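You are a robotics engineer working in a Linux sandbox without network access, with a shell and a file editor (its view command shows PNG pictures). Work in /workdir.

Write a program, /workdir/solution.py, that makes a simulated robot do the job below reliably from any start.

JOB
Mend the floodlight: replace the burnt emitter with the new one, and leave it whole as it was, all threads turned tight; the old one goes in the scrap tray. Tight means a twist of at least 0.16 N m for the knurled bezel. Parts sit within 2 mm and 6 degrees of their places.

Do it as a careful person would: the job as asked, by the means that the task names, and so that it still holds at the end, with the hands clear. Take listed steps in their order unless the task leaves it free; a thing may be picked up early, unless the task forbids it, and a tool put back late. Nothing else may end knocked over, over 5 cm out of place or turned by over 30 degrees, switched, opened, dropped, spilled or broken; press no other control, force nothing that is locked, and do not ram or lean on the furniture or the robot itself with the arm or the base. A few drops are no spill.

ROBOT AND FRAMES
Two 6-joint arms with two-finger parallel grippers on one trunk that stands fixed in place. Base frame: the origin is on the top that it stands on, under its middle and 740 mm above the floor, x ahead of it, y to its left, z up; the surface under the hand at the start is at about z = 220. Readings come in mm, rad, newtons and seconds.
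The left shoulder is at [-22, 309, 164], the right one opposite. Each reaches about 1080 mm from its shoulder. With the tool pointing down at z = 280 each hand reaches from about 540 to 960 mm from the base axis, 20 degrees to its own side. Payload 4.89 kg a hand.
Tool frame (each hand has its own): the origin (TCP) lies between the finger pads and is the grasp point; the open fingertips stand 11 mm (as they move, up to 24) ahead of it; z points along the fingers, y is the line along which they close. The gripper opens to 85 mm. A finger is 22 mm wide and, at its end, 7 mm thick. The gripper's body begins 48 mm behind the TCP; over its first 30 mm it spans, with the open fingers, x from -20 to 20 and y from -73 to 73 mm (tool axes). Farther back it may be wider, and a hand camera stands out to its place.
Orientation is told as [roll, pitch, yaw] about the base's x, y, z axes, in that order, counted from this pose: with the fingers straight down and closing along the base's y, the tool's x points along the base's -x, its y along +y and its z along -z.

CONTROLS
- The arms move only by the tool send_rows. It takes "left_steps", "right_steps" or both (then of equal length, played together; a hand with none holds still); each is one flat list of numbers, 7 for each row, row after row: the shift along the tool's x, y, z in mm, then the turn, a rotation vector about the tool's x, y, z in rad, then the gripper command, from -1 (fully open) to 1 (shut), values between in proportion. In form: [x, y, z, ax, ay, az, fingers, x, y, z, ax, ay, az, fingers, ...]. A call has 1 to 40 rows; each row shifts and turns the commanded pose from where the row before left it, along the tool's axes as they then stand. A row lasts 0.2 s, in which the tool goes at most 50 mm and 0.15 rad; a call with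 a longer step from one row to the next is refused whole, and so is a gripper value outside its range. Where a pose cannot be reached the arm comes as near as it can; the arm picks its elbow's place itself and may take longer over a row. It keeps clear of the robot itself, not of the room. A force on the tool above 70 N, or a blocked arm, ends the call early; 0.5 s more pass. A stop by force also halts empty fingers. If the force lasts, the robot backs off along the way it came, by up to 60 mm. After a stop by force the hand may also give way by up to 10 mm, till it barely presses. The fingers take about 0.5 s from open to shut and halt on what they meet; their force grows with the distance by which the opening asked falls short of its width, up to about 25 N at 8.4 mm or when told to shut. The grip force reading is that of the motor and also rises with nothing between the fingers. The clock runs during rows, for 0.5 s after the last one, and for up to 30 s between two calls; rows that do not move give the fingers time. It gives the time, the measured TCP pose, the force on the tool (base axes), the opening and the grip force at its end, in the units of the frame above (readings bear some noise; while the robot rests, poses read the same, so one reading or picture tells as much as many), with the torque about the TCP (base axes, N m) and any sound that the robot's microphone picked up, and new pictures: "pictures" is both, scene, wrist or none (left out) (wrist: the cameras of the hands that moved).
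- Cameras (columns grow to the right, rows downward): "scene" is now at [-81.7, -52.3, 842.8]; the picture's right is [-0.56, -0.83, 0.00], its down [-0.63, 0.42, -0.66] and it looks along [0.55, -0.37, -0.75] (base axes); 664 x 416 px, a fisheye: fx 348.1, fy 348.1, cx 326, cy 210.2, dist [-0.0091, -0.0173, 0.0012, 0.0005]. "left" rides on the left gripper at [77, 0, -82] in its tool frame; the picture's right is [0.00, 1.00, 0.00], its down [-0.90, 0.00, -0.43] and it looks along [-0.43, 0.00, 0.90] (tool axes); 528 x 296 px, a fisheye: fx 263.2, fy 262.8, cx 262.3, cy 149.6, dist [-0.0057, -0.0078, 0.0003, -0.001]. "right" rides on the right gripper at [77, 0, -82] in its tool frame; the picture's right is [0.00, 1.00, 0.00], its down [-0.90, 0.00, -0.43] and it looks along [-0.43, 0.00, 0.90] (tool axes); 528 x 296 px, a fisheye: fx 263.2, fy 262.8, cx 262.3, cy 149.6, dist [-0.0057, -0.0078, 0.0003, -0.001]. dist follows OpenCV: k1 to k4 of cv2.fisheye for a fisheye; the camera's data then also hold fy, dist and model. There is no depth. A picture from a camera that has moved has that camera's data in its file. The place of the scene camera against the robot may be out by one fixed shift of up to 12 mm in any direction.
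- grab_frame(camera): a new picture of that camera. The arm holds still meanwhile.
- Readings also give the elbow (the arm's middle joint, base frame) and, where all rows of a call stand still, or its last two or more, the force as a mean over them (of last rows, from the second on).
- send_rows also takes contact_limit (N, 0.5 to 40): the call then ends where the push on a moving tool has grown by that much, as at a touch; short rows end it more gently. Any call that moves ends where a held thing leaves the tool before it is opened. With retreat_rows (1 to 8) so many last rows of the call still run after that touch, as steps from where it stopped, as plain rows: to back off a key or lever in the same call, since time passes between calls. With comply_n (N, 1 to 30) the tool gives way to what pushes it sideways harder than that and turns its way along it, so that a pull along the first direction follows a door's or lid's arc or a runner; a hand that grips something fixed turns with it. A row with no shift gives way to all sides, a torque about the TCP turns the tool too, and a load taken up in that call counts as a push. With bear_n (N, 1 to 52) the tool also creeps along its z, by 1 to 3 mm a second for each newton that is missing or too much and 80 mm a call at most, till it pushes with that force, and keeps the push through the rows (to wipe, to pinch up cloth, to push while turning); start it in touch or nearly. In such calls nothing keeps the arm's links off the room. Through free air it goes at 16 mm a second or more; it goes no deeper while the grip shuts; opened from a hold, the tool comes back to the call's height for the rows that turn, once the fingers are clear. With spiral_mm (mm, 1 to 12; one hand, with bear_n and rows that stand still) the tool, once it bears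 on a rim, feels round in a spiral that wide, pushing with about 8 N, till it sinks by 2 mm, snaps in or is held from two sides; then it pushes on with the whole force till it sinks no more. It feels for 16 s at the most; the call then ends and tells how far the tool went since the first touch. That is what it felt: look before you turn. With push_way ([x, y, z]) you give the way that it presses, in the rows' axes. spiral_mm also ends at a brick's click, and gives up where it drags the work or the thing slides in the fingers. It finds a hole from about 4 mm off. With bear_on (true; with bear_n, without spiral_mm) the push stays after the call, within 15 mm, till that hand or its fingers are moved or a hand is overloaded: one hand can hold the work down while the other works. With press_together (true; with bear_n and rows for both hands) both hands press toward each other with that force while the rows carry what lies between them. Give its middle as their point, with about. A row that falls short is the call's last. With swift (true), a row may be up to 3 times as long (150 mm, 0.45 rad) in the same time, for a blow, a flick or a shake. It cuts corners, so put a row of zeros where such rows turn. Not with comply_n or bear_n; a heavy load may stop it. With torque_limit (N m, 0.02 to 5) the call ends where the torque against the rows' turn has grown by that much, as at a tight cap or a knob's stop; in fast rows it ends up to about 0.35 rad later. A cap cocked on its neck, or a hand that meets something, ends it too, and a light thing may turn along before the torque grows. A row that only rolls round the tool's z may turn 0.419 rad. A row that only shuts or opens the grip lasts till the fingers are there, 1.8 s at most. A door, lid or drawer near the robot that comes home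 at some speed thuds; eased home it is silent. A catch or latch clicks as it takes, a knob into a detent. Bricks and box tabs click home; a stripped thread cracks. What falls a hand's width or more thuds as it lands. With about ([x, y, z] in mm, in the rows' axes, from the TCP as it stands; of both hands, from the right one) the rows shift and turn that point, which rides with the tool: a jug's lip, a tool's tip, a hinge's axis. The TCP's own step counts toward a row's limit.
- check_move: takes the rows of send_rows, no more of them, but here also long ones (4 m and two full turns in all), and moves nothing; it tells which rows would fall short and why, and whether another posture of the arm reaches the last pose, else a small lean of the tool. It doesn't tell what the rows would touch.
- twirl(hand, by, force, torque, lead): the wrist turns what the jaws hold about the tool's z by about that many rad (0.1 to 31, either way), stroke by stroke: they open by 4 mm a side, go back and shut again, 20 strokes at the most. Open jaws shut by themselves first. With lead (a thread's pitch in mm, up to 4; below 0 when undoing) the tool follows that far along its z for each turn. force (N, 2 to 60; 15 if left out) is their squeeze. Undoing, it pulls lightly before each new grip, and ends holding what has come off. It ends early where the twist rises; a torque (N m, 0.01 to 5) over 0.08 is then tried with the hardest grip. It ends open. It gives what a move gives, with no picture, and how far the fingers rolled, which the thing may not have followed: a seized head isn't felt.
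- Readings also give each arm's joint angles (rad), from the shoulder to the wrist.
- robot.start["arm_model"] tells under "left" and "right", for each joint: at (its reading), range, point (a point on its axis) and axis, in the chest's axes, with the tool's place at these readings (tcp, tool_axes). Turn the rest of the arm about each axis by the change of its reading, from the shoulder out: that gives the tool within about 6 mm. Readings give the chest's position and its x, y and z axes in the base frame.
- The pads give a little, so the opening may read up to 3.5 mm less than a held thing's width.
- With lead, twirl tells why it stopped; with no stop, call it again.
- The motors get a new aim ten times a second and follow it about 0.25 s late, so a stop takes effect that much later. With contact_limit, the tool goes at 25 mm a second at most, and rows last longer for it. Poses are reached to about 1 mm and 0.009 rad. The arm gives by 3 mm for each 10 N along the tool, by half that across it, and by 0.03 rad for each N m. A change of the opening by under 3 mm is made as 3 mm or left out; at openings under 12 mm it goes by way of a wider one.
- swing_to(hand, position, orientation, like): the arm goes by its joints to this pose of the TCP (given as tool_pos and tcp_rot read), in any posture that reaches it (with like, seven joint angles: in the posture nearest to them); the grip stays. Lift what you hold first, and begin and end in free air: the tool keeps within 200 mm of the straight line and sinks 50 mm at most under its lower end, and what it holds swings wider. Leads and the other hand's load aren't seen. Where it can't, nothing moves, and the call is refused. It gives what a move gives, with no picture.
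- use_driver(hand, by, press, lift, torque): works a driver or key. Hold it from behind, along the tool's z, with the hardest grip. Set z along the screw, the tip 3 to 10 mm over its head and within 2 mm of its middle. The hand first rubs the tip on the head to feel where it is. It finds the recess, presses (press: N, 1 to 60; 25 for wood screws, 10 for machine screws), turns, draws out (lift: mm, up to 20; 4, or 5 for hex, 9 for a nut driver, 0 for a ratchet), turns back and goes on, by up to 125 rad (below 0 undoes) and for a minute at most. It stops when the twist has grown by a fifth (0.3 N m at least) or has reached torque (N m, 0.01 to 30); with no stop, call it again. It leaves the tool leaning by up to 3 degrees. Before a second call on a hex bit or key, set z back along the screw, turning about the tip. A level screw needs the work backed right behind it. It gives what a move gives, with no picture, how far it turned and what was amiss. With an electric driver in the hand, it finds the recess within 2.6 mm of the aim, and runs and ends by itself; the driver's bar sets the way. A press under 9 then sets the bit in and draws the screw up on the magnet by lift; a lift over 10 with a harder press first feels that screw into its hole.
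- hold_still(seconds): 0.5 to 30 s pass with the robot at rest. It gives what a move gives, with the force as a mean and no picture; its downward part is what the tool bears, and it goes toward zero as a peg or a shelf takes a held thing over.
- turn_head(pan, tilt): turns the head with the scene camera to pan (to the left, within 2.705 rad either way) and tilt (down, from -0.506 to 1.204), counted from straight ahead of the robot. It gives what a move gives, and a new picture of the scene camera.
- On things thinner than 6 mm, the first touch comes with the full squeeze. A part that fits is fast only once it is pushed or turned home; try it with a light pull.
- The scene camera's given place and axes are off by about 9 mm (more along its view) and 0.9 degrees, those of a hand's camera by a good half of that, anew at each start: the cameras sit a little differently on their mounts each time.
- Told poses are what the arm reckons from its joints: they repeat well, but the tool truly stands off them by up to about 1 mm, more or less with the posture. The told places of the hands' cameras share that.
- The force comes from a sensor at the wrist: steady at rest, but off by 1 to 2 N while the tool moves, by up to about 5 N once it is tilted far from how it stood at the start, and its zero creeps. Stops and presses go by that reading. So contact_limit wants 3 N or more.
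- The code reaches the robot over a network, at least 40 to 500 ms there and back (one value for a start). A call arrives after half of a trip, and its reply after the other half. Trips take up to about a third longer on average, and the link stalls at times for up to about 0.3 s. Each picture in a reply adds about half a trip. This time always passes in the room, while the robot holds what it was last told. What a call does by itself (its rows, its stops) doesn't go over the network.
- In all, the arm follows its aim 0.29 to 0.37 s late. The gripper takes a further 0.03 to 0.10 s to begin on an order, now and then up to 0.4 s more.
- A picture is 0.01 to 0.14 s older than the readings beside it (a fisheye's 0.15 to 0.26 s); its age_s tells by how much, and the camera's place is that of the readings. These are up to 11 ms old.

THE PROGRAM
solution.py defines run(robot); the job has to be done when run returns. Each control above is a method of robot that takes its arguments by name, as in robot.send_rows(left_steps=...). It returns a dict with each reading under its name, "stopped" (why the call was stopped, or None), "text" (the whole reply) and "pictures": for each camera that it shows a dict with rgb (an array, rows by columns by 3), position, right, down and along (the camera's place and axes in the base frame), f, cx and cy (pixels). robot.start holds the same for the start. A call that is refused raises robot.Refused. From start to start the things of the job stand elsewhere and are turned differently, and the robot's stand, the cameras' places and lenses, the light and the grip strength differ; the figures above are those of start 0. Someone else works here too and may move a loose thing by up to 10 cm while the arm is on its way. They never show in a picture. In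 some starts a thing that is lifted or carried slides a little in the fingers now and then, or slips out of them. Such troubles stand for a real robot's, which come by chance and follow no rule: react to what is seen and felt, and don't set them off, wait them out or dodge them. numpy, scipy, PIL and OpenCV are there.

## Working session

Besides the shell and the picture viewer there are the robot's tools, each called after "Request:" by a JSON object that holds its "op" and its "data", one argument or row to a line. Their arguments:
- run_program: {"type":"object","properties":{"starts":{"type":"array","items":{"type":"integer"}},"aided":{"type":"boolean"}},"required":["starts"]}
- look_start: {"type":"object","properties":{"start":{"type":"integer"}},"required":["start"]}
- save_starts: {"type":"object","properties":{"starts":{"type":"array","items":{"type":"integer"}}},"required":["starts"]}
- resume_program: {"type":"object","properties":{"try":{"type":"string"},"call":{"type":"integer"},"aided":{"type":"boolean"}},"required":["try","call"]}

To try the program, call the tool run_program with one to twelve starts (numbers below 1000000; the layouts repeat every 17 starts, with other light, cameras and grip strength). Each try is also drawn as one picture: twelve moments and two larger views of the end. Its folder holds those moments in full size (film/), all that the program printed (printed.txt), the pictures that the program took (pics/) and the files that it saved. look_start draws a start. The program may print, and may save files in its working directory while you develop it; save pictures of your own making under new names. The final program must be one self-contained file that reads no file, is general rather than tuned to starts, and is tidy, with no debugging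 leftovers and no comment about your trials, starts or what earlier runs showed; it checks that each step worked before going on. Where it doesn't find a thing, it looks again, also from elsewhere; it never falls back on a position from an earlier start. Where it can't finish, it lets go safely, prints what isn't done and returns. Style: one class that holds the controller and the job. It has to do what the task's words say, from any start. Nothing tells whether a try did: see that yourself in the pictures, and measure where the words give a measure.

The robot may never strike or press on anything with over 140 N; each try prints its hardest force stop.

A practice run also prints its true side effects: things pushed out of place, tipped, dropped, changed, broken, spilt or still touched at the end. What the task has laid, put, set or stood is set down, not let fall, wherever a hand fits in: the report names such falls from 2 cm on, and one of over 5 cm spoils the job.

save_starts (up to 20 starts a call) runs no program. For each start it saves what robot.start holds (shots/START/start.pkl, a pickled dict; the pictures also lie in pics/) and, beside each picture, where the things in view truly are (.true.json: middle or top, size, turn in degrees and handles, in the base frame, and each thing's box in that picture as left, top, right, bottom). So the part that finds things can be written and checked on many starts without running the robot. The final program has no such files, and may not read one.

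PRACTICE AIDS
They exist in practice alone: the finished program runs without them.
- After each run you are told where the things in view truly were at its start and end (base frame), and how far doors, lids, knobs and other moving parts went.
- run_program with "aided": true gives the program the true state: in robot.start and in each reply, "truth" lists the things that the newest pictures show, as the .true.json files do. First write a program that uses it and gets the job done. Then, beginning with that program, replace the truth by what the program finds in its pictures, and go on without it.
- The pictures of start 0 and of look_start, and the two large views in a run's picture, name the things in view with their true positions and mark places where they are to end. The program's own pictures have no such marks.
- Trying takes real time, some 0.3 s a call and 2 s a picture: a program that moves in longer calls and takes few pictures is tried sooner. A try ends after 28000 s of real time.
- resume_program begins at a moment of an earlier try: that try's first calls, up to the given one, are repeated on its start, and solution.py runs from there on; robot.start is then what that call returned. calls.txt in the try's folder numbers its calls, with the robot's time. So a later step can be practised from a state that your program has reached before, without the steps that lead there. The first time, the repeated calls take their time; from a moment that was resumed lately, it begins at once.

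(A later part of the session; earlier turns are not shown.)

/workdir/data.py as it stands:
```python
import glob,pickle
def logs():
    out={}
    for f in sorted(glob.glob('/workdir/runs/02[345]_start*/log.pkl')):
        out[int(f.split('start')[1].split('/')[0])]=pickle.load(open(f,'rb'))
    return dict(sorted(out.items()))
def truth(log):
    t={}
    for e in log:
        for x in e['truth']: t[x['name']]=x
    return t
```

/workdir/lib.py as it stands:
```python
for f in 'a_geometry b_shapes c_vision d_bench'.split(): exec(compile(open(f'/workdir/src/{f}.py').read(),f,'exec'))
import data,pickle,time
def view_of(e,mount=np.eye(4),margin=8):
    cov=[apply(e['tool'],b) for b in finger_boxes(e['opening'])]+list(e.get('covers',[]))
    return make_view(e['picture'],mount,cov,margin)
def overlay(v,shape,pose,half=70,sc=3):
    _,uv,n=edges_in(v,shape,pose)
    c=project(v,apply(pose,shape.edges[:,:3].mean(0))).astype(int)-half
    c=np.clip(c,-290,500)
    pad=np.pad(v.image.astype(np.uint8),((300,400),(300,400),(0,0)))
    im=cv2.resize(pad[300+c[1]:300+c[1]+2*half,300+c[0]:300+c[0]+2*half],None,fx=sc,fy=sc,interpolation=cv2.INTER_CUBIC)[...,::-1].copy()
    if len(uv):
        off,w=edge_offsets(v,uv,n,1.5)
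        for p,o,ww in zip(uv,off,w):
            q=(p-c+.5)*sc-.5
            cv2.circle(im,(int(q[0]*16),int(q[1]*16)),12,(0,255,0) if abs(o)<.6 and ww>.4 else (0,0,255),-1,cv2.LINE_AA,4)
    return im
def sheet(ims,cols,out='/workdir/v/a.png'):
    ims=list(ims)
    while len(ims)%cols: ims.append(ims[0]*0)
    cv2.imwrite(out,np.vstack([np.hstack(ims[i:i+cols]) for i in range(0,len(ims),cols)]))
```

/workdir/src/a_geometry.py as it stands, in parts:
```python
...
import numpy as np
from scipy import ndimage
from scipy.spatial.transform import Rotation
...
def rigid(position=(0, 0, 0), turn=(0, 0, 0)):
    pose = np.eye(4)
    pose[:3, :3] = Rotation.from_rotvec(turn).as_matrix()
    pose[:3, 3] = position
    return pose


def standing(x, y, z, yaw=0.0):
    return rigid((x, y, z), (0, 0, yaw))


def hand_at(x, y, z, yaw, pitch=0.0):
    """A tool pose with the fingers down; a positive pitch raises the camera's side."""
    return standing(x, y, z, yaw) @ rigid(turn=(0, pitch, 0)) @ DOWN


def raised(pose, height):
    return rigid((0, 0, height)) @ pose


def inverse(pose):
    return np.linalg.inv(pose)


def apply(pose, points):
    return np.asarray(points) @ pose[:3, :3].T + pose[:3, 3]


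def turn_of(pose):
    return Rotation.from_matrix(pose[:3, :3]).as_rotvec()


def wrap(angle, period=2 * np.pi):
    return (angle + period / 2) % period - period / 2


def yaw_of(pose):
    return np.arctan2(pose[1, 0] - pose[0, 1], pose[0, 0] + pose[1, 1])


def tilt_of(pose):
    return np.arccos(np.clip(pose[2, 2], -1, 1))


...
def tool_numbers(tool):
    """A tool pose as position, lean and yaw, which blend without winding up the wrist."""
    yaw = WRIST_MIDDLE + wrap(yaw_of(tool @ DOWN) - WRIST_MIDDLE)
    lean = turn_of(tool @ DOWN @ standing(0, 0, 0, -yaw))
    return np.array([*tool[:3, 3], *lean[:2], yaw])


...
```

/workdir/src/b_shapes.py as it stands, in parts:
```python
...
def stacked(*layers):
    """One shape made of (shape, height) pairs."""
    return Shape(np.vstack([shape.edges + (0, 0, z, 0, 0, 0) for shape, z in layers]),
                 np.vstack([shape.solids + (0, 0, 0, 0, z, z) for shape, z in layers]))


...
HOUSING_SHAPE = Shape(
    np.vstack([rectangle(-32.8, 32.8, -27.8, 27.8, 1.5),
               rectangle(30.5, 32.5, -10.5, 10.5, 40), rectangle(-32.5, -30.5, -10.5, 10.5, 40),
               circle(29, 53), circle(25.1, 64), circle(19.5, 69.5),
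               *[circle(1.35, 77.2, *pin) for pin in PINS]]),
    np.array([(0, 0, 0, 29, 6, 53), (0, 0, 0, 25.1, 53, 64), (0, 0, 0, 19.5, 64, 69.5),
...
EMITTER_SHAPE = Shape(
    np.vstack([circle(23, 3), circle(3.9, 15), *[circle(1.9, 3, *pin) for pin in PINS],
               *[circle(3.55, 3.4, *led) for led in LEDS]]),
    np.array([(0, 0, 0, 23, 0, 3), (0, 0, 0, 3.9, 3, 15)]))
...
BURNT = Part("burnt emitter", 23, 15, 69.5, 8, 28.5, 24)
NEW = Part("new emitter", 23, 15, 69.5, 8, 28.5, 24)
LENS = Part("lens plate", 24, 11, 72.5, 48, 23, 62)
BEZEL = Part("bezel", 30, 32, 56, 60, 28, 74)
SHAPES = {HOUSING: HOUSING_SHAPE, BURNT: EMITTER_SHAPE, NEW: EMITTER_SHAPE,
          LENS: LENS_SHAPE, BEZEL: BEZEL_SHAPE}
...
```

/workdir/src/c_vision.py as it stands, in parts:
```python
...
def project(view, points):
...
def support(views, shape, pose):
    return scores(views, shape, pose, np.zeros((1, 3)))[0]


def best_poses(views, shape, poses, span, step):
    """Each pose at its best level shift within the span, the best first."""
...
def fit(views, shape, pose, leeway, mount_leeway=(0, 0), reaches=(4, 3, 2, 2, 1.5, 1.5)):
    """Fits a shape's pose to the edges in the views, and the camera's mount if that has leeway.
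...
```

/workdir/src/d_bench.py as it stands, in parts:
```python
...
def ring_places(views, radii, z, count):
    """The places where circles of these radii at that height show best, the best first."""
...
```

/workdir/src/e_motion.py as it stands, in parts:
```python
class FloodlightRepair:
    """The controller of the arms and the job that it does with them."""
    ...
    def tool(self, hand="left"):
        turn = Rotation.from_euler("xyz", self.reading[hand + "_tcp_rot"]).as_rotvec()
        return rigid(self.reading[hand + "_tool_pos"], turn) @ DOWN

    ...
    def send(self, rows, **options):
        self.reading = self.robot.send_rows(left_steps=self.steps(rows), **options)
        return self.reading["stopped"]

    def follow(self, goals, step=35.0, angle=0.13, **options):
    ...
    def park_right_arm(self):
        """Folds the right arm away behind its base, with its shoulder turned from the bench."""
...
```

View /workdir/v/a.png

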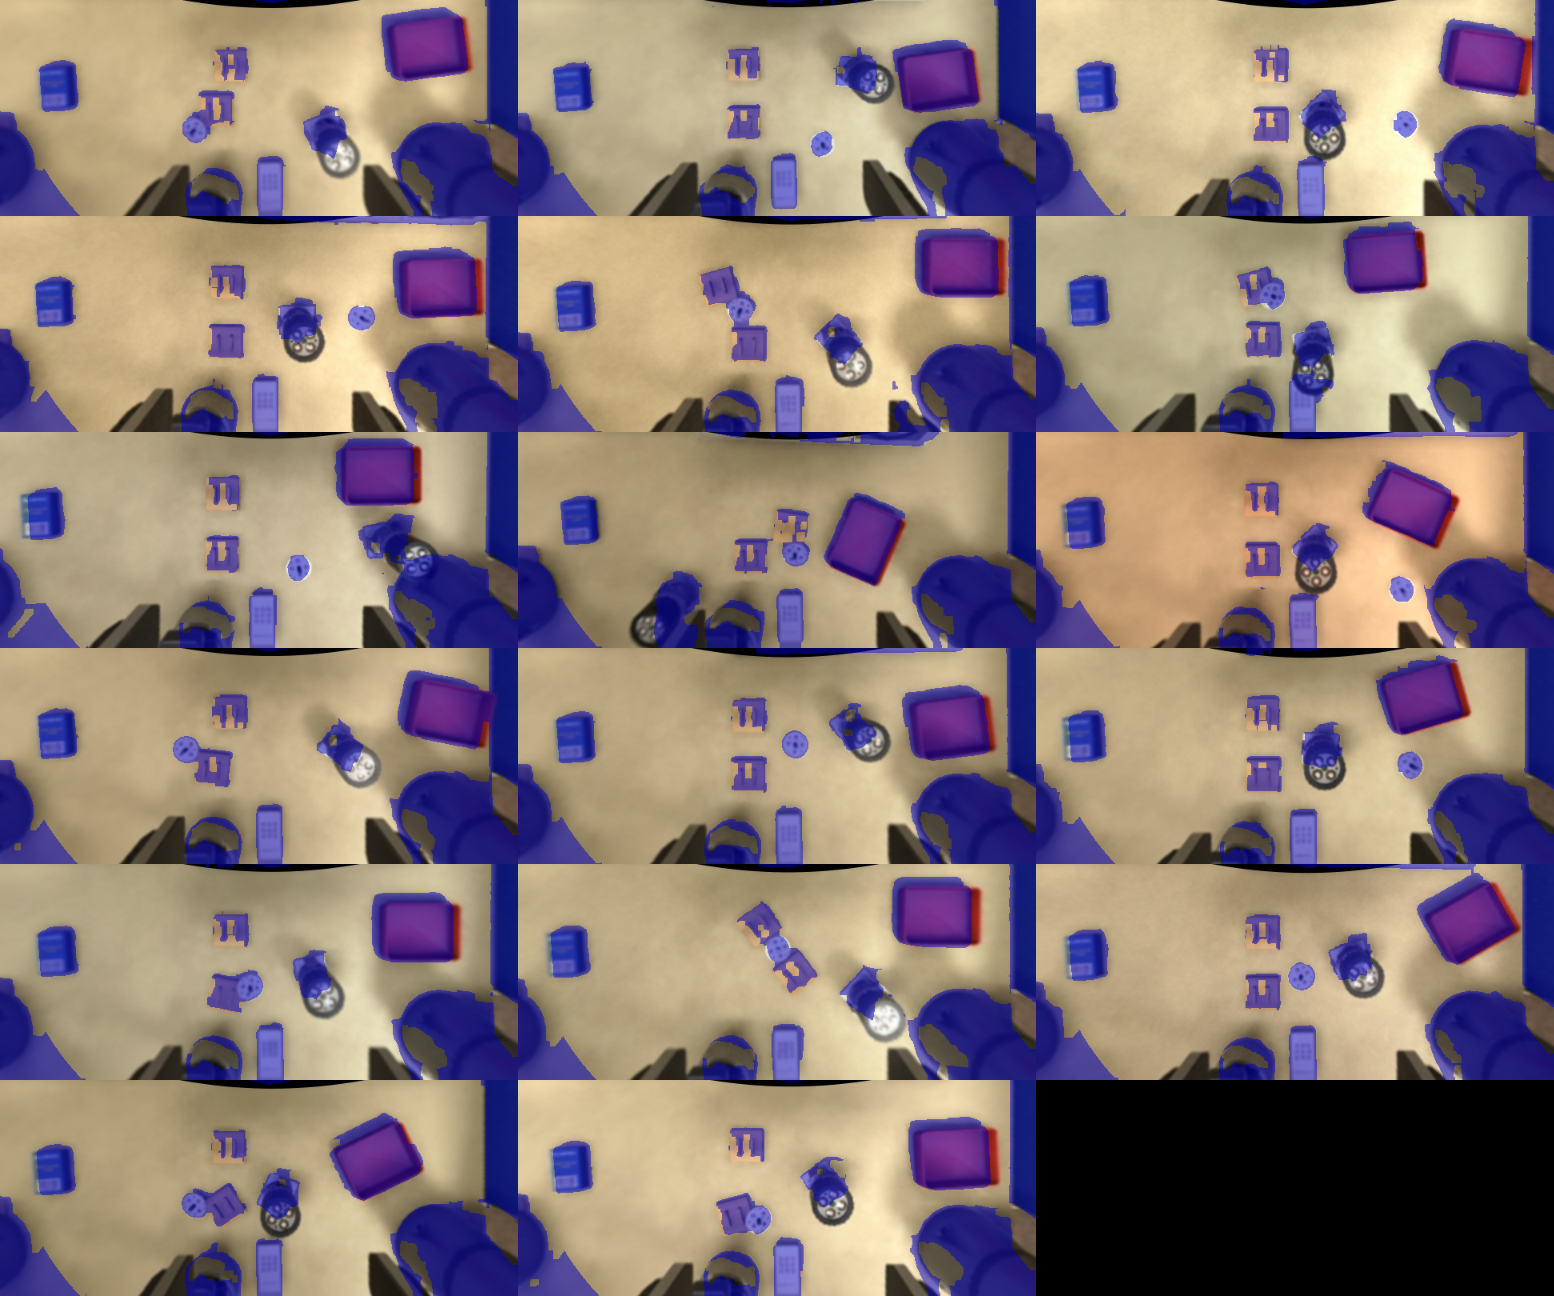

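```bash
cd /workdir; cat >> src/c_vision.py <<'E'
STANDING = (5, 0.3, 0, 0.2)  # the leeway of a thing that stands flat at a known height
LYING = (5, 5, 0.2, 0.2)  # the leeway of a thing in any pose


def spins(pose, count=18):
    return [pose @ standing(0, 0, 0, yaw) for yaw in np.arange(count) * np.pi / count]


def best_fit(views, shape, poses, leeway):
    fitted = [fit(views, shape, pose, leeway)[0] for pose in poses]
    return max(fitted, key=lambda pose: support(views, shape, pose))


def match_standing(views, shape, guess, span):
    """The pose of a shape that stands within the span of the guess, at the guess's height."""
    pose = best_poses(views, shape, spins(guess, 6), span, 3.0)[0]
    return best_fit(views, shape, best_poses(views, shape, spins(pose), 3, 1.5)[:4], STANDING)


def resting_poses(part, place, steepest):
    """Poses of a part on or just over the bench there, with its axis up to that far off upright."""
    poses = []
    for tilt in np.arange(0, steepest + 0.01, np.pi / 12):
        count = int(22 * np.sin(tilt)) + 1
        for way in np.arange(count) * 2 * np.pi / count:
            pose = rigid(turn=tilt * np.array([np.cos(way), np.sin(way), 0]))
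            middle = apply(pose, (0, 0, part.height / 2))
            lowest = apply(pose, SHAPES[part].edges[:, :3])[:, 2].min()
            poses += [rigid((*(place - middle[:2]), gap - lowest)) @ pose for gap in (2, 10, 18)]
    return poses


def match_lying(views, part, place, steepest):
    """The pose of a part that lies near the place, flat or leaning on something."""
    shape = SHAPES[part]
    points, ways = shape.edges[:, :3], shape.edges[:, 3:]
    coaxial = shape._replace(edges=shape.edges[np.abs((points * ways).sum(1)) < 1e-6])
    rough = best_poses(views, coaxial, resting_poses(part, place, steepest), 15, 3.0)[:8]
    rough = [fit(views, coaxial, pose, LYING)[0] for pose in rough]
    return best_fit(views, shape, [best_poses(views, shape, spins(pose), 0, 2.0)[0] for pose in rough], LYING)


def calibrate(views, shape, guess):
    """The correction of the camera's mount that makes all views agree on one standing shape."""
    points = shape.edges[::10, :3]
    seen = []
    for view in views:
        alone = best_poses([view], shape, [guess], 21, 1.5)[0]
        seen.append(project(view, apply(fit([view], shape, alone, (5, 3, 0.02, 0.03))[0], points)))

    def misses(values):
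        moved = apply(guess @ standing(*values[6:8], 0, values[8]), points)
        mount = rigid(values[:3], values[3:6] / 100)
        return np.concatenate([(project(view._replace(camera=view.camera @ mount), moved) - pixels).ravel()
                               for view, pixels in zip(views, seen)] + [values[:6]])

    values = least_squares(misses, np.zeros(9), loss="soft_l1").x
    mount = rigid(values[:3], values[3:6] / 100)
    views = [view._replace(camera=view.camera @ mount) for view in views]
    pose = match_standing(views, shape, guess @ standing(*values[6:8], 0, values[8]), 3)
    return mount @ fit(views, shape, pose, STANDING, mount_leeway=(2, 0.01))[1]


E
sed -i 's/^from scipy import ndimage/from scipy import ndimage\nfrom scipy.optimize import least_squares/' src/a_geometry.py
cat > t7.py <<'E'
from lib import *
L=data.logs(); ims=[]; M={}
WHOLE=stacked((HOUSING_SHAPE,0),*[(SHAPES[p],p.seat) for p in (BURNT,LENS,BEZEL)])
np.set_printoptions(suppress=True,linewidth=200)
for s,log in L.items():
    T=data.truth(log); V=[view_of(e) for e in log[:3]]
    t0=time.time()
    c=ring_places(V,(22,29.7),87.5,6)[0]
    C=[view_of(e) for e in log if e['tag']=='light']
    g=match_standing(C[:1],WHOLE,standing(*c,0),24); s0=support(C[:1],WHOLE,g)
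    m=calibrate(C,WHOLE,g); M[s]=m
    C=[view_of(e,m,3) for e in log if e['tag']=='light']
    p=match_standing(C,WHOLE,g,12); t=T['floodlight housing']
    each=np.array([fit([v],WHOLE,p,(5,0,0,.2))[0][:2,3]-p[:2,3] for v in C])
    t1=time.time()
    V=[view_of(e,m,3) for e in log[:3]]; c=ring_places(V,(23,),6,6)[0]
    E=[view_of(e,m,3) for e in log if e['tag']=='emitter']
    q=match_lying(E,NEW,c,0.55); te=T['emitter']
    print(s,'mount',m[:3,3].round(1),np.degrees(turn_of(m)).round(1),'sup %.2f %.2f'%(s0,support(C,WHOLE,p)),'d',(p[:3,3]-[*t['centre'][:2],0]).round(1),'%.1f'%np.degrees(wrap(yaw_of(p)-np.radians(t['yaw']),np.pi)),'scat %.2f'%np.abs(each).max(),
      '| E c%.1f'%np.linalg.norm(c-te['centre'][:2]),(apply(q,(0,0,7.5))-te['centre']).round(1),'tilt %.1f/%d'%(np.degrees(tilt_of(q)),te['tilt']),'yaw %.1f'%np.degrees(wrap(yaw_of(q)-np.radians(te['yaw']),np.pi)),'sup %.2f'%support(E,EMITTER_SHAPE,q),'t %.1f %.1f'%(t1-t0,time.time()-t1))
    if s in(0,1,6,7,12,13): ims+=[overlay(C[2],WHOLE,p,85,2.3),overlay(E[0],EMITTER_SHAPE,q,50,3.91)]
sheet(ims,4); pickle.dump(M,open('mounts.pkl','wb'))
E
python3 t7.py
```

```text
0 mount [-1.9  5.4 -3.7] [0.1 0.1 0. ] sup 0.65 0.72 d [ 0.5 -1.  -0.4] 0.2 scat 0.21 | E c1.8 [ 0.2 -1.5 -0.5] tilt 13.4/14 yaw -0.5 sup 0.87 t 3.0 0.6
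1 mount [ 4.6  4.9 -8. ] [-0.4 -0.   0.6] sup 0.58 0.75 d [-0.   1.7 -0.5] -0.1 scat 0.21 | E c4.3 [ 0.4  1.9 -0.7] tilt 0.7/0 yaw 0.1 sup 0.89 t 2.9 0.6
2 mount [-7.1  1.1  5.8] [-0.3 -0.6 -0.1] sup 0.70 0.75 d [-1.5  0.1  0.2] 0.2 scat 0.13 | E c1.0 [-1.5  0.3  0.1] tilt 0.6/0 yaw 0.0 sup 0.89 t 2.9 0.6
3 mount [ 4.2  1.8 -1.1] [-0.  -0.1 -0.6] sup 0.72 0.74 d [-0.1  2.2 -0.5] 0.3 scat 0.09 | E c3.0 [-0.7  2.2 -0.7] tilt 0.3/0 yaw 0.3 sup 0.90 t 2.9 0.6
4 mount [-2.  -0.6  0.7] [ 0.1 -0.1 -0.3] sup 0.76 0.76 d [-2.3 -0.7 -0.2] -0.0 scat 0.12 | E c1.1 [-1.6 -0.5 -0.2] tilt 9.8/11 yaw -0.1 sup 0.85 t 2.9 0.6
5 mount [7.8 1.4 6.6] [-0.2 -0.3 -0.4] sup 0.69 0.73 d [ 1.1 -1.7  0.3] 0.3 scat 0.15 | E c1.1 [ 1.6 -1.6 -0. ] tilt 23.5/24 yaw 1.8 sup 0.84 t 2.9 0.6
6 mount [ 2.8  4.1 11.9] [-0.1  0.8 -0.6] sup 0.69 0.72 d [1.3 1.2 0.4] 0.0 scat 0.17 | E c2.2 [1.1 0.8 0.3] tilt 0.8/0 yaw 0.4 sup 0.89 t 3.1 0.6
7 mount [ 1.5 -3.1 -7.4] [-0.8 -0.6 -0. ] sup 0.62 0.71 d [ 0.5 -2.2 -0.4] 0.2 scat 0.24 | E c3.4 [ 0.4 -2.1 -0. ] tilt 11.9/12 yaw -0.7 sup 0.84 t 3.1 0.6
8 mount [ 4.1 -2.3  5.5] [0.  0.1 0.3] sup 0.69 0.74 d [-1.  -1.4  0.4] 0.2 scat 0.15 | E c1.4 [-1.1 -1.6 -1.1] tilt 1.7/0 yaw 0.3 sup 0.89 t 3.1 0.6
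9 mount [-0.9  3.2  0.8] [-0.3 -0.3 -0.4] sup 0.72 0.74 d [-0.2  1.7 -0.5] -0.2 scat 0.18 | E c0.7 [ 0.2  1.1 -0.4] tilt 0.6/0 yaw 0.0 sup 0.88 t 3.2 0.6
10 mount [-2.9  1.8 -0.3] [ 0.1 -0.1  0.2] sup 0.75 0.75 d [-1.3  0.  -0.5] -0.3 scat 0.24 | E c1.5 [-1.7  0.4 -0.4] tilt 0.1/0 yaw -0.2 sup 0.90 t 3.2 0.6
11 mount [-2.   1.2  7.5] [ 0.1  0.5 -0. ] sup 0.75 0.76 d [-2.1  0.9  0.3] -0.1 scat 0.12 | E c1.0 [-2.1  0.9 -0.8] tilt 0.5/0 yaw 0.2 sup 0.90 t 3.2 0.6
12 mount [-1.2 -0.7  1.1] [-0.1 -0.1 -0.4] sup 0.75 0.72 d [ 0.7 -1.  -0.4] 0.3 scat 0.58 | E c0.5 [ 1.2 -0.3 -0.6] tilt 14.1/14 yaw -1.3 sup 0.86 t 3.2 0.6
13 mount [2.  0.4 8.9] [-0.2 -0.3 -0. ] sup 0.73 0.75 d [-0.6  2.   0.3] 0.0 scat 0.28 | E c1.5 [-0.7  1.1  1. ] tilt 0.7/0 yaw -0.1 sup 0.89 t 3.1 0.6
14 mount [ 1.9 -2.3  1.4] [-0.1  0.4  0. ] sup 0.74 0.74 d [-1.5 -1.5 -0. ] 0.1 scat 0.14 | E c1.0 [-1.1 -1.  -0.1] tilt 0.4/0 yaw 0.5 sup 0.90 t 3.1 0.6
15 mount [-5.4  1.  -3.6] [-0.3  0.7  0.6] sup 0.70 0.74 d [-1.9  0.4 -0.4] 0.4 scat 0.10 | E c2.5 [-2.1  0.  -0.1] tilt 12.2/13 yaw -0.1 sup 0.88 t 3.0 0.6
16 mount [ 0.5 -1.9  4.6] [-0.5 -0.2 -0. ] sup 0.74 0.75 d [ 1.2 -0.2  0.2] -0.5 scat 0.13 | E c1.8 [1.2 0.2 1. ] tilt 14.6/14 yaw 0.2 sup 0.89 t 3.2 0.6
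```

View /workdir/v/a.png

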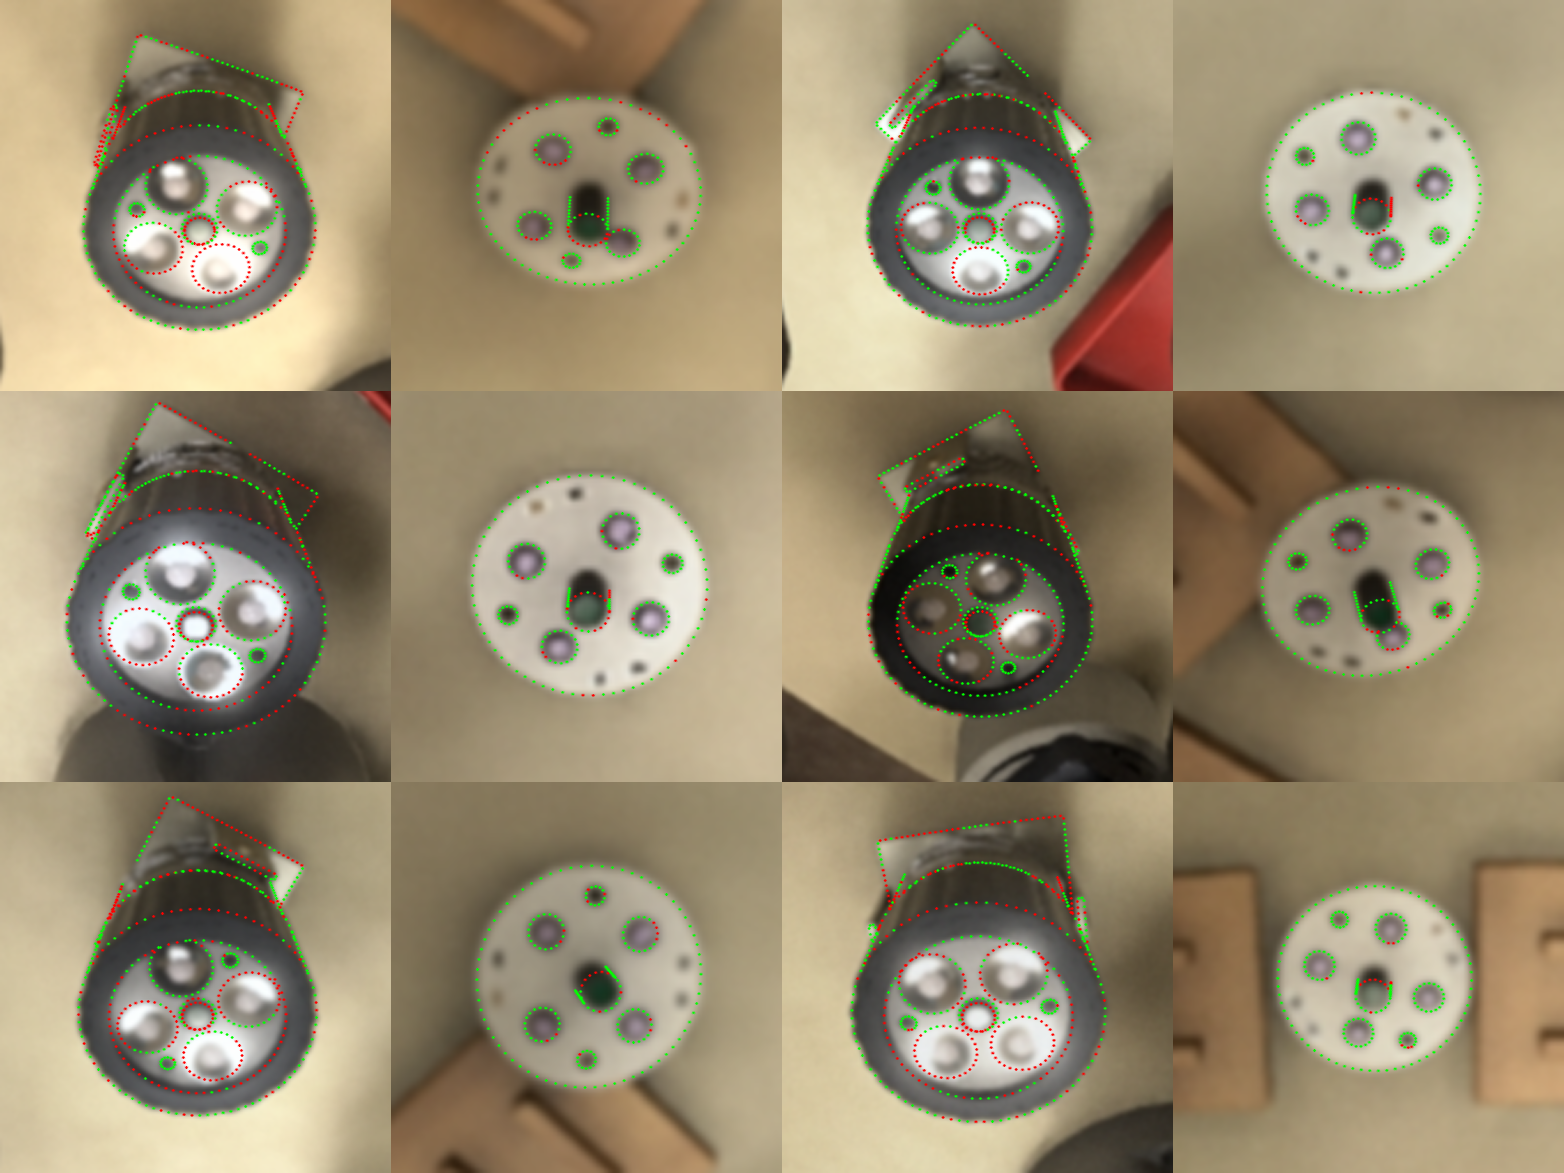

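```bash
cd /workdir; python3 - <<'E'
from lib import *
L=data.logs(); E=[]
for s,log in L.items():
    for e in log:
        d=np.r_[(e['tool']-e['goal'])[:3,3],turn_of(e['tool']@inverse(e['goal']))]
        if abs(d[:3]).max()<5: E.append(d)
print(np.std(E,0).round(4),np.abs(E).max(0).round(4))
s=open('src/c_vision.py').read()
s=s.replace("fit(views, shape, pose, STANDING, mount_leeway=(2, 0.01))[1]","fit(views, shape, standing(*pose[:2, 3], 0, yaw_of(pose)), (5, 0, 0, 0.2), (5, 0.02))[1]")
s=s.replace("+ [values[:6]])","+ [0.3 * values[:6]])")
open('src/c_vision.py','w').write(s)
E
cat > exp.py <<'E'

def run(robot):
    np.set_printoptions(suppress=True,linewidth=200)
    j=FloodlightRepair(robot); j.park_right_arm()
    def tr():
        r=robot.grab_frame(camera='left'); return {t['name']:t for t in r['truth']}
    def T():
        t=tr(); return ' '.join(f"{n[:5]}{t[n]['centre']}{t[n]['yaw']}" for n in ('floodlight housing','knurled bezel') if n in t)
    def show(tag):
        r=j.reading; print(tag,r['left_tool_pos'],'yaw %.3f'%tool_numbers(j.tool())[5],r['left_force'],r['left_wrist_torque'][2],r['stopped'] or '')
    j.follow([hand_at(200,-150,250,-2)])
    P=np.array(tr()['floodlight housing']['centre'][:2])+[0.1,2.2]
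    g=hand_at(*P,135,-2)
    def err(g): return np.r_[(j.tool()-g)[:3,3].round(2),turn_of(j.tool()@inverse(g)).round(4)]
    for i in range(4):
        j.follow([g]); print('corr',err(g))
    for i in range(4):
        g=raised(g,-3); j.follow([g],step=1,contact_limit=4); print('down',err(g))
    j.grip=1-2*43/85; j.send([[0]*6])
    a,b=-3.5,0.7
    def stroke(y0,y1,press,step,**kw):
        j.follow([hand_at(*P,118,y0),hand_at(*P,114,y0)])
        show(' free')
        j.send([[0]*6]*8,bear_n=press,bear_on=True); show(' press')
        n=int(abs(y1-y0)/step+.5)
        j.send([[0,0,0,0,0,-(y1-y0)/n]]*n,bear_n=press,bear_on=True,**kw); show(' turn')
    def off():
        j.send([[0,0,-8,0,0,0]]*3); 
        p=j.tool()
        if p[2,3]<118: j.follow([raised(p,120-p[2,3])])
        print(T())
    stroke(a,a+.72,45,.06); off()
    for i in range(5):
        stroke(a,b,25,.26); off()
    print('--- back on')
    for i in range(7):
        stroke(b,a,25,.15,torque_limit=.1); s=j.reading['stopped']; off()
        if s: break
    stroke(b,b-.04,45,.02)
    for i in range(12):
        j.send([[0,0,0,0,0,.02]]*3,bear_n=45,bear_on=True); show(' t')
        if abs(j.reading['left_wrist_torque'][2])>.45: break
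    off()
E
cat src/a_geometry.py src/b_shapes.py src/c_vision.py src/e_motion.py exp.py > solution.py
```

```text
[0.4789 0.3792 0.4748 0.0029 0.003  0.0035] [1.5    1.1074 1.4    0.0075 0.0086 0.009 ]
```

Request:
{"op": "run_program", "data": {
  "starts": [3],
  "aided": true
}}

```text
start 3: the program ran to its end; ended at 169 s after 68 calls; force stops 0; side effects: none; picture: runs/026_start3/film.png
truly, at the start (base frame, mm): floodlight housing middle [177.0, -162.0, 39.0], turned -89.0 degrees; emitter middle [185.0, -282.0, 8.0], turned -73.0 degrees; lens plate middle [177.0, -162.0, 78.0], turned -89.0 degrees; knurled bezel middle [177.0, -162.0, 72.0], turned -89.0 degrees; burnt emitter middle [177.0, -162.0, 77.0], turned -89.0 degrees; flood scrap top [246.0, -416.0, 4.0], turned -87.0 degrees; leaflet middle [461.0, -281.0, 133.0], turned -91.0 degrees; ribbed block middle [248.0, -30.0, 8.0], turned -90.0 degrees; scrap tray middle [246.0, -416.0, 14.0], turned -87.0 degrees; leaflet middle [487.0, 290.0, 133.0], turned -90.0 degrees; ribbed block middle [138.0, -30.0, 8.0], turned -90.0 degrees
truly, at the end (base frame, mm): floodlight housing middle [179.0, -164.0, 39.0], turned -88.0 degrees; emitter middle [185.0, -282.0, 8.0], turned -73.0 degrees; lens plate middle [179.0, -163.0, 78.0], turned -88.0 degrees; knurled bezel middle [179.0, -164.0, 76.0], turned 27.0 degrees; burnt emitter middle [179.0, -163.0, 77.0], turned -88.0 degrees; flood scrap top [246.0, -416.0, 4.0], turned -87.0 degrees; ribbed block middle [138.0, -30.0, 8.0], turned -90.0 degrees; ribbed block middle [248.0, -30.0, 8.0], turned -90.0 degrees; white keypad middle [28.0, -105.0, 8.0], turned -89.0 degrees; scrap tray middle [246.0, -416.0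, 14.0], turned -87.0 degrees; leaflet middle [461.0, -281.0, 133.0], turned -91.0 degrees
] 0.03 
 turn [179.3, -161.4, 110.0] yaw 0.695 [3.1, 1.1, 23.8] -0.04 
flood[178.0, -162.0, 39.0]-88.0 knurl[178.0, -162.0, 73.0]-167.0
 free [177.2, -159.7, 112.4] yaw -3.499 [-0.4, 0.4, 0.8] 0.0 
 press [177.2, -160.2, 110.3] yaw -3.499 [-5.1, 3.5, 24.6] 0.02 
 turn [179.3, -161.4, 110.8] yaw 0.695 [3.2, 0.4, 24.7] -0.06 
flood[178.0, -162.0, 39.0]-88.0 knurl[178.0, -162.0, 74.0]73.0
 free [177.4, -159.6, 113.2] yaw -3.501 [-0.3, -0.2, -0.1] 0.01 
 press [177.3, -160.4, 111.1] yaw -3.499 [-5.0, 3.7, 24.0] 0.04 
 turn [179.4, -161.6, 112.0] yaw 0.695 [3.8, 0.2, 24.1] -0.05 
flood[178.0, -162.0, 39.0]-88.0 knurl[178.0, -162.0, 75.0]-47.0
 free [177.2, -159.7, 112.9] yaw -3.501 [-0.4, -0.1, 0.1] 0.0 
 press [177.3, -160.4, 112.0] yaw -3.499 [-4.8, 3.2, 25.4] 0.03 
 turn [179.7, -161.0, 112.8] yaw 0.700 [4.8, 2.2, 24.9] -0.05 
flood[178.0, -162.0, 39.0]-88.0 knurl[178.0, -162.0, 76.0]-167.0
 free [177.2, -159.5, 115.2] yaw -3.497 [-0.4, 0.2, 0.5] 0.0 
 press [177.0, -160.1, 113.0] yaw -3.498 [-4.5, 3.4, 26.4] -0.01 
 turn [179.7, -160.9, 113.3] yaw 0.698 [4.9, 2.1, 24.8] -0.16 
flood[179.0, -162.0, 39.0]-87.0 knurl[178.0, -162.0, 76.0]74.0
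--- back on
 free [177.0, -159.6, 114.1] yaw 0.700 [-0.2, 0.7, 0.8] 0.0 
 press [177.7, -160.4, 113.4] yaw 0.700 [0.1, 3.8, 24.6] -0.01 
 turn [177.8, -160.7, 113.8] yaw 0.639 [-0.5, 0.6, 1.4] -0.01 stopped in row 3 (left hand): the torque grew by the amount asked; the commanded pose is now the measured one
flood[179.0, -162.0, 39.0]-87.0 knurl[179.0, -162.0, 76.0]70.0
 free [176.9, -159.5, 114.0] yaw 0.700 [0.0, 0.4, 0.7] 0.02 
 press [178.0, -161.4, 112.9] yaw 0.700 [-3.0, 9.6, 47.1] 0.01 
 turn [177.9, -161.4, 113.0] yaw 0.668 [-1.8, 8.9, 45.2] 0.23 
 t [177.9, -161.4, 113.1] yaw 0.609 [-1.9, 9.0, 44.2] 0.24 
 t [178.1, -161.6, 113.0] yaw 0.553 [-2.4, 8.3, 46.0] 0.23 
 t [178.2, -161.1, 113.0] yaw 0.480 [-1.6, 4.5, 42.5] 0.03 
 t [178.3, -161.3, 112.9] yaw 0.419 [-0.7, 6.4, 46.1] 0.04 
 t [178.3, -161.3, 113.0] yaw 0.363 [-0.8, 5.8, 43.8] 0.05 
 t [178.3, -161.2, 113.0] yaw 0.304 [-0.1, 5.6, 44.2] 0.03 
 t [178.4, -161.2, 113.0] yaw 0.242 [-0.9, 5.0, 45.8] 0.04 
 t [178.7, -161.8, 112.9] yaw 0.181 [-0.7, 5.1, 45.4] 0.03 
 t [178.8, -161.9, 112.9] yaw 0.124 [-1.3, 5.4, 44.6] 0.04 
 t [178.9, -162.1, 112.8] yaw 0.063 [-1.4, 5.3, 44.6] 0.04 
 t [179.0, -162.2, 112.8] yaw 0.003 [-1.0, 5.6, 44.6] 0.02 
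 t [179.1, -162.3, 112.8] yaw -0.058 [-1.6, 6.1, 44.9] 0.03 
flood[179.0, -164.0, 39.0]-88.0 knurl[179.0, -164.0, 76.0]27.0
```

```bash
cd /workdir; head -18 runs/026_start3/printed.txt | cut -c1-170
```

```text
corr [ 1.1     0.4    -0.5     0.0033 -0.0048 -0.    ]
corr [-0.5    -0.5     0.5    -0.0027 -0.001   0.    ]
corr [ 0.      0.3    -0.3    -0.0027 -0.001   0.    ]
corr [ 0.      0.3    -0.3    -0.0027 -0.001   0.    ]
down [0.     0.2    0.6    0.0029 0.0064 0.    ]
down [-0.4     0.     -0.5     0.002  -0.0075 -0.    ]
down [ 0.6    -0.7     0.7    -0.0027 -0.001   0.    ]
down [ 0.      0.1    -0.1     0.0029  0.0064  0.    ]
 free [176.4, -159.3, 114.1] yaw -3.501 [-0.3, 0.0, 0.6] 0.02 
 press [176.6, -160.2, 108.6] yaw -3.501 [-5.2, 4.8, 45.2] 0.02 
 turn [176.2, -161.2, 108.5] yaw -2.784 [-6.2, 3.6, 46.9] -0.06 
flood[178.0, -162.0, 39.0]-88.0 knurl[178.0, -162.0, 72.0]-48.0
 free [176.8, -159.5, 114.2] yaw -3.499 [-0.6, -0.3, 1.1] 0.0 
 press [176.9, -160.2, 109.1] yaw -3.499 [-4.7, 4.0, 24.4] 0.03 
 turn [179.3, -161.4, 110.0] yaw 0.695 [3.1, 1.1, 23.8] -0.04 
flood[178.0, -162.0, 39.0]-88.0 knurl[178.0, -162.0, 73.0]-167.0
 free [177.2, -159.7, 112.4] yaw -3.499 [-0.4, 0.4, 0.8] 0.0 
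 press [177.2, -160.2, 110.3] yaw -3.499 [-5.1, 3.5, 24.6] 0.02 
```

```bash
cd /workdir; cat > exp.py <<'E'

def run(robot):
    np.set_printoptions(suppress=True,linewidth=200)
    j=FloodlightRepair(robot); j.send([[0]*6])
    j.follow([hand_at(177,-160,150,-2)])
    t0=j.tool()
    def show(tag):
        d=inverse(t0)@j.tool(); print(tag,d[:3,3].round(1),(1000*turn_of(d)).round(0))
    Z=[[0]*6]*2
    for i in range(9): j.send([[.25,0,0,0,0,0]]+Z); show('x+.25')
    for i in range(6): j.send([[0,-.3,0,0,0,0]]+Z); show('y-.3')
    for i in range(5): j.send([[0,0,0,0,0,.003]]+Z); show('rz+3')
    for i in range(3): j.send([[1.3,0,0,0,0,0]]+Z); show('x+1.3')
    for i in range(2): j.send([[-2.4,0,0,0,0,0]]+Z); show('x-2.4')
    for i in range(3): j.send([[0,0,1,0,0,0]]*5+Z); show('z+5')
    for i in range(3): j.send([[0,0,.6,0,0,0]]*5+Z,contact_limit=4); show('z+3 c')
    for i in range(3): j.send([[0,0,0,.004,0,0]]+Z); show('rx+4')
    for i in range(3): j.send([[5,5,0,0,0,0],[-4.8,-5,0,0,0,0]]+Z); show('out/back +.2')
E
cat src/a_geometry.py src/b_shapes.py src/c_vision.py src/e_motion.py exp.py > solution.py; head -8 runs/026_start3/calls.txt
```

```text
1 2.7 s send_rows
2 10.8 s send_rows
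3 15.5 s send_rows
4 15.9 s grab_frame
5 18.3 s send_rows
6 20.0 s send_rows
7 21.6 s send_rows
8 23.4 s send_rows
```

Request:
{"op": "resume_program", "data": {
  "try": "026_start3",
  "call": 5,
  "aided": true
}}

```text
start 3: the program ran to its end; ended at 88 s after 39 calls; force stops 0; side effects: none; picture: runs/027_start3/film.png
truly, at the start (base frame, mm): floodlight housing middle [177.0, -162.0, 39.0], turned -89.0 degrees; emitter middle [185.0, -282.0, 8.0], turned -73.0 degrees; lens plate middle [177.0, -162.0, 78.0], turned -89.0 degrees; knurled bezel middle [177.0, -162.0, 72.0], turned -89.0 degrees; burnt emitter middle [177.0, -162.0, 77.0], turned -89.0 degrees; flood scrap top [246.0, -416.0, 4.0], turned -87.0 degrees; leaflet middle [461.0, -281.0, 133.0], turned -91.0 degrees; ribbed block middle [248.0, -30.0, 8.0], turned -90.0 degrees; scrap tray middle [246.0, -416.0, 14.0], turned -87.0 degrees; leaflet middle [487.0, 290.0, 133.0], turned -90.0 degrees; ribbed block middle [138.0, -30.0, 8.0], turned -90.0 degrees
truly, at the end (base frame, mm): floodlight housing middle [177.0, -162.0, 39.0], turned -89.0 degrees; emitter middle [185.0, -282.0, 8.0], turned -73.0 degrees; lens plate middle [177.0, -162.0, 78.0], turned -89.0 degrees; knurled bezel middle [177.0, -162.0, 72.0], turned -89.0 degrees; burnt emitter middle [177.0, -162.0, 77.0], turned -89.0 degrees; flood scrap top [246.0, -416.0, 4.0], turned -87.0 degrees; ribbed block middle [138.0, -30.0, 8.0], turned -90.0 degrees; ribbed block middle [248.0, -30.0, 8.0], turned -90.0 degrees; white keypad middle [28.0, -105.0, 8.0], turned -89.0 degrees; scrap tray middle [246.0, -416.0, 14.0], turned -87.0 degrees; leaflet middle [461.0, -281.0, 133.0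], turned -91.0 degrees
x+.25 [ 0.  -0.   0.1] [-0. -0. -0.]
x+.25 [ 0.  -0.   0.1] [-0. -0. -0.]
x+.25 [ 0.  -0.   0.1] [-0. -0. -0.]
x+.25 [ 0.8  0.4 -0. ] [-0. -0. -0.]
x+.25 [ 0.8  0.4 -0. ] [-0. -0. -0.]
x+.25 [ 1.2 -0.8  0.1] [-0. -0. -0.]
x+.25 [ 1.2 -0.7  0.2] [-0. -0. -0.]
x+.25 [ 1.2 -0.7  0.1] [-0. -0. -0.]
x+.25 [ 2.2 -0.   0.3] [-0. -0. -0.]
y-.3 [ 2.2 -0.1  0.4] [-0. -0. -0.]
y-.3 [ 2.2 -0.1  0.4] [-0. -0. -0.]
y-.3 [ 1.6 -1.   0.4] [-0. -0. -0.]
y-.3 [ 1.6 -1.   0.4] [-0. -0. -0.]
y-.3 [ 1.6 -1.   0.4] [-0. -0. -0.]
y-.3 [ 1.9 -2.1  0.2] [-0. -0. -0.]
rz+3 [ 1.9 -2.1  0.2] [-0. -0. -0.]
rz+3 [ 1.9 -2.1  0.2] [-0. -0. -0.]
rz+3 [ 1.9 -2.1  0.2] [0. 1. 9.]
rz+3 [ 1.9 -2.1  0.2] [0. 1. 9.]
rz+3 [ 1.9 -2.1  0.2] [0. 1. 9.]
x+1.3 [ 2.9 -1.8  0.4] [0. 1. 9.]
x+1.3 [ 4.  -1.6  0.3] [0. 1. 9.]
x+1.3 [ 5.7 -2.  -0. ] [0. 1. 9.]
x-2.4 [ 3.5 -1.8 -0.1] [0. 1. 9.]
x-2.4 [ 1.6 -2.2 -0. ] [0. 1. 9.]
z+5 [ 1.2 -1.8  5.1] [0. 1. 9.]
z+5 [ 1.4 -1.9 10.2] [0. 1. 9.]
z+5 [ 1.2 -1.8 15.4] [0. 1. 9.]
z+3 c [ 1.  -1.6 17.8] [0. 1. 9.]
z+3 c [ 1.2 -1.5 21.3] [0. 1. 9.]
z+3 c [ 1.2 -1.7 23.8] [0. 1. 9.]
rx+4 [ 1.  -1.4 23.6] [ 6.  2. 16.]
rx+4 [ 1.  -1.4 23.6] [ 6.  2. 16.]
rx+4 [ 1.  -1.4 23.6] [18. -3. 16.]
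out/back +.2 [ 1.4 -1.7 23.7] [18. -3. 16.]
out/back +.2 [ 1.7 -1.9 23.9] [18. -3. 16.]
out/back +.2 [ 1.3 -2.2 24. ] [18. -3. 16.]
```

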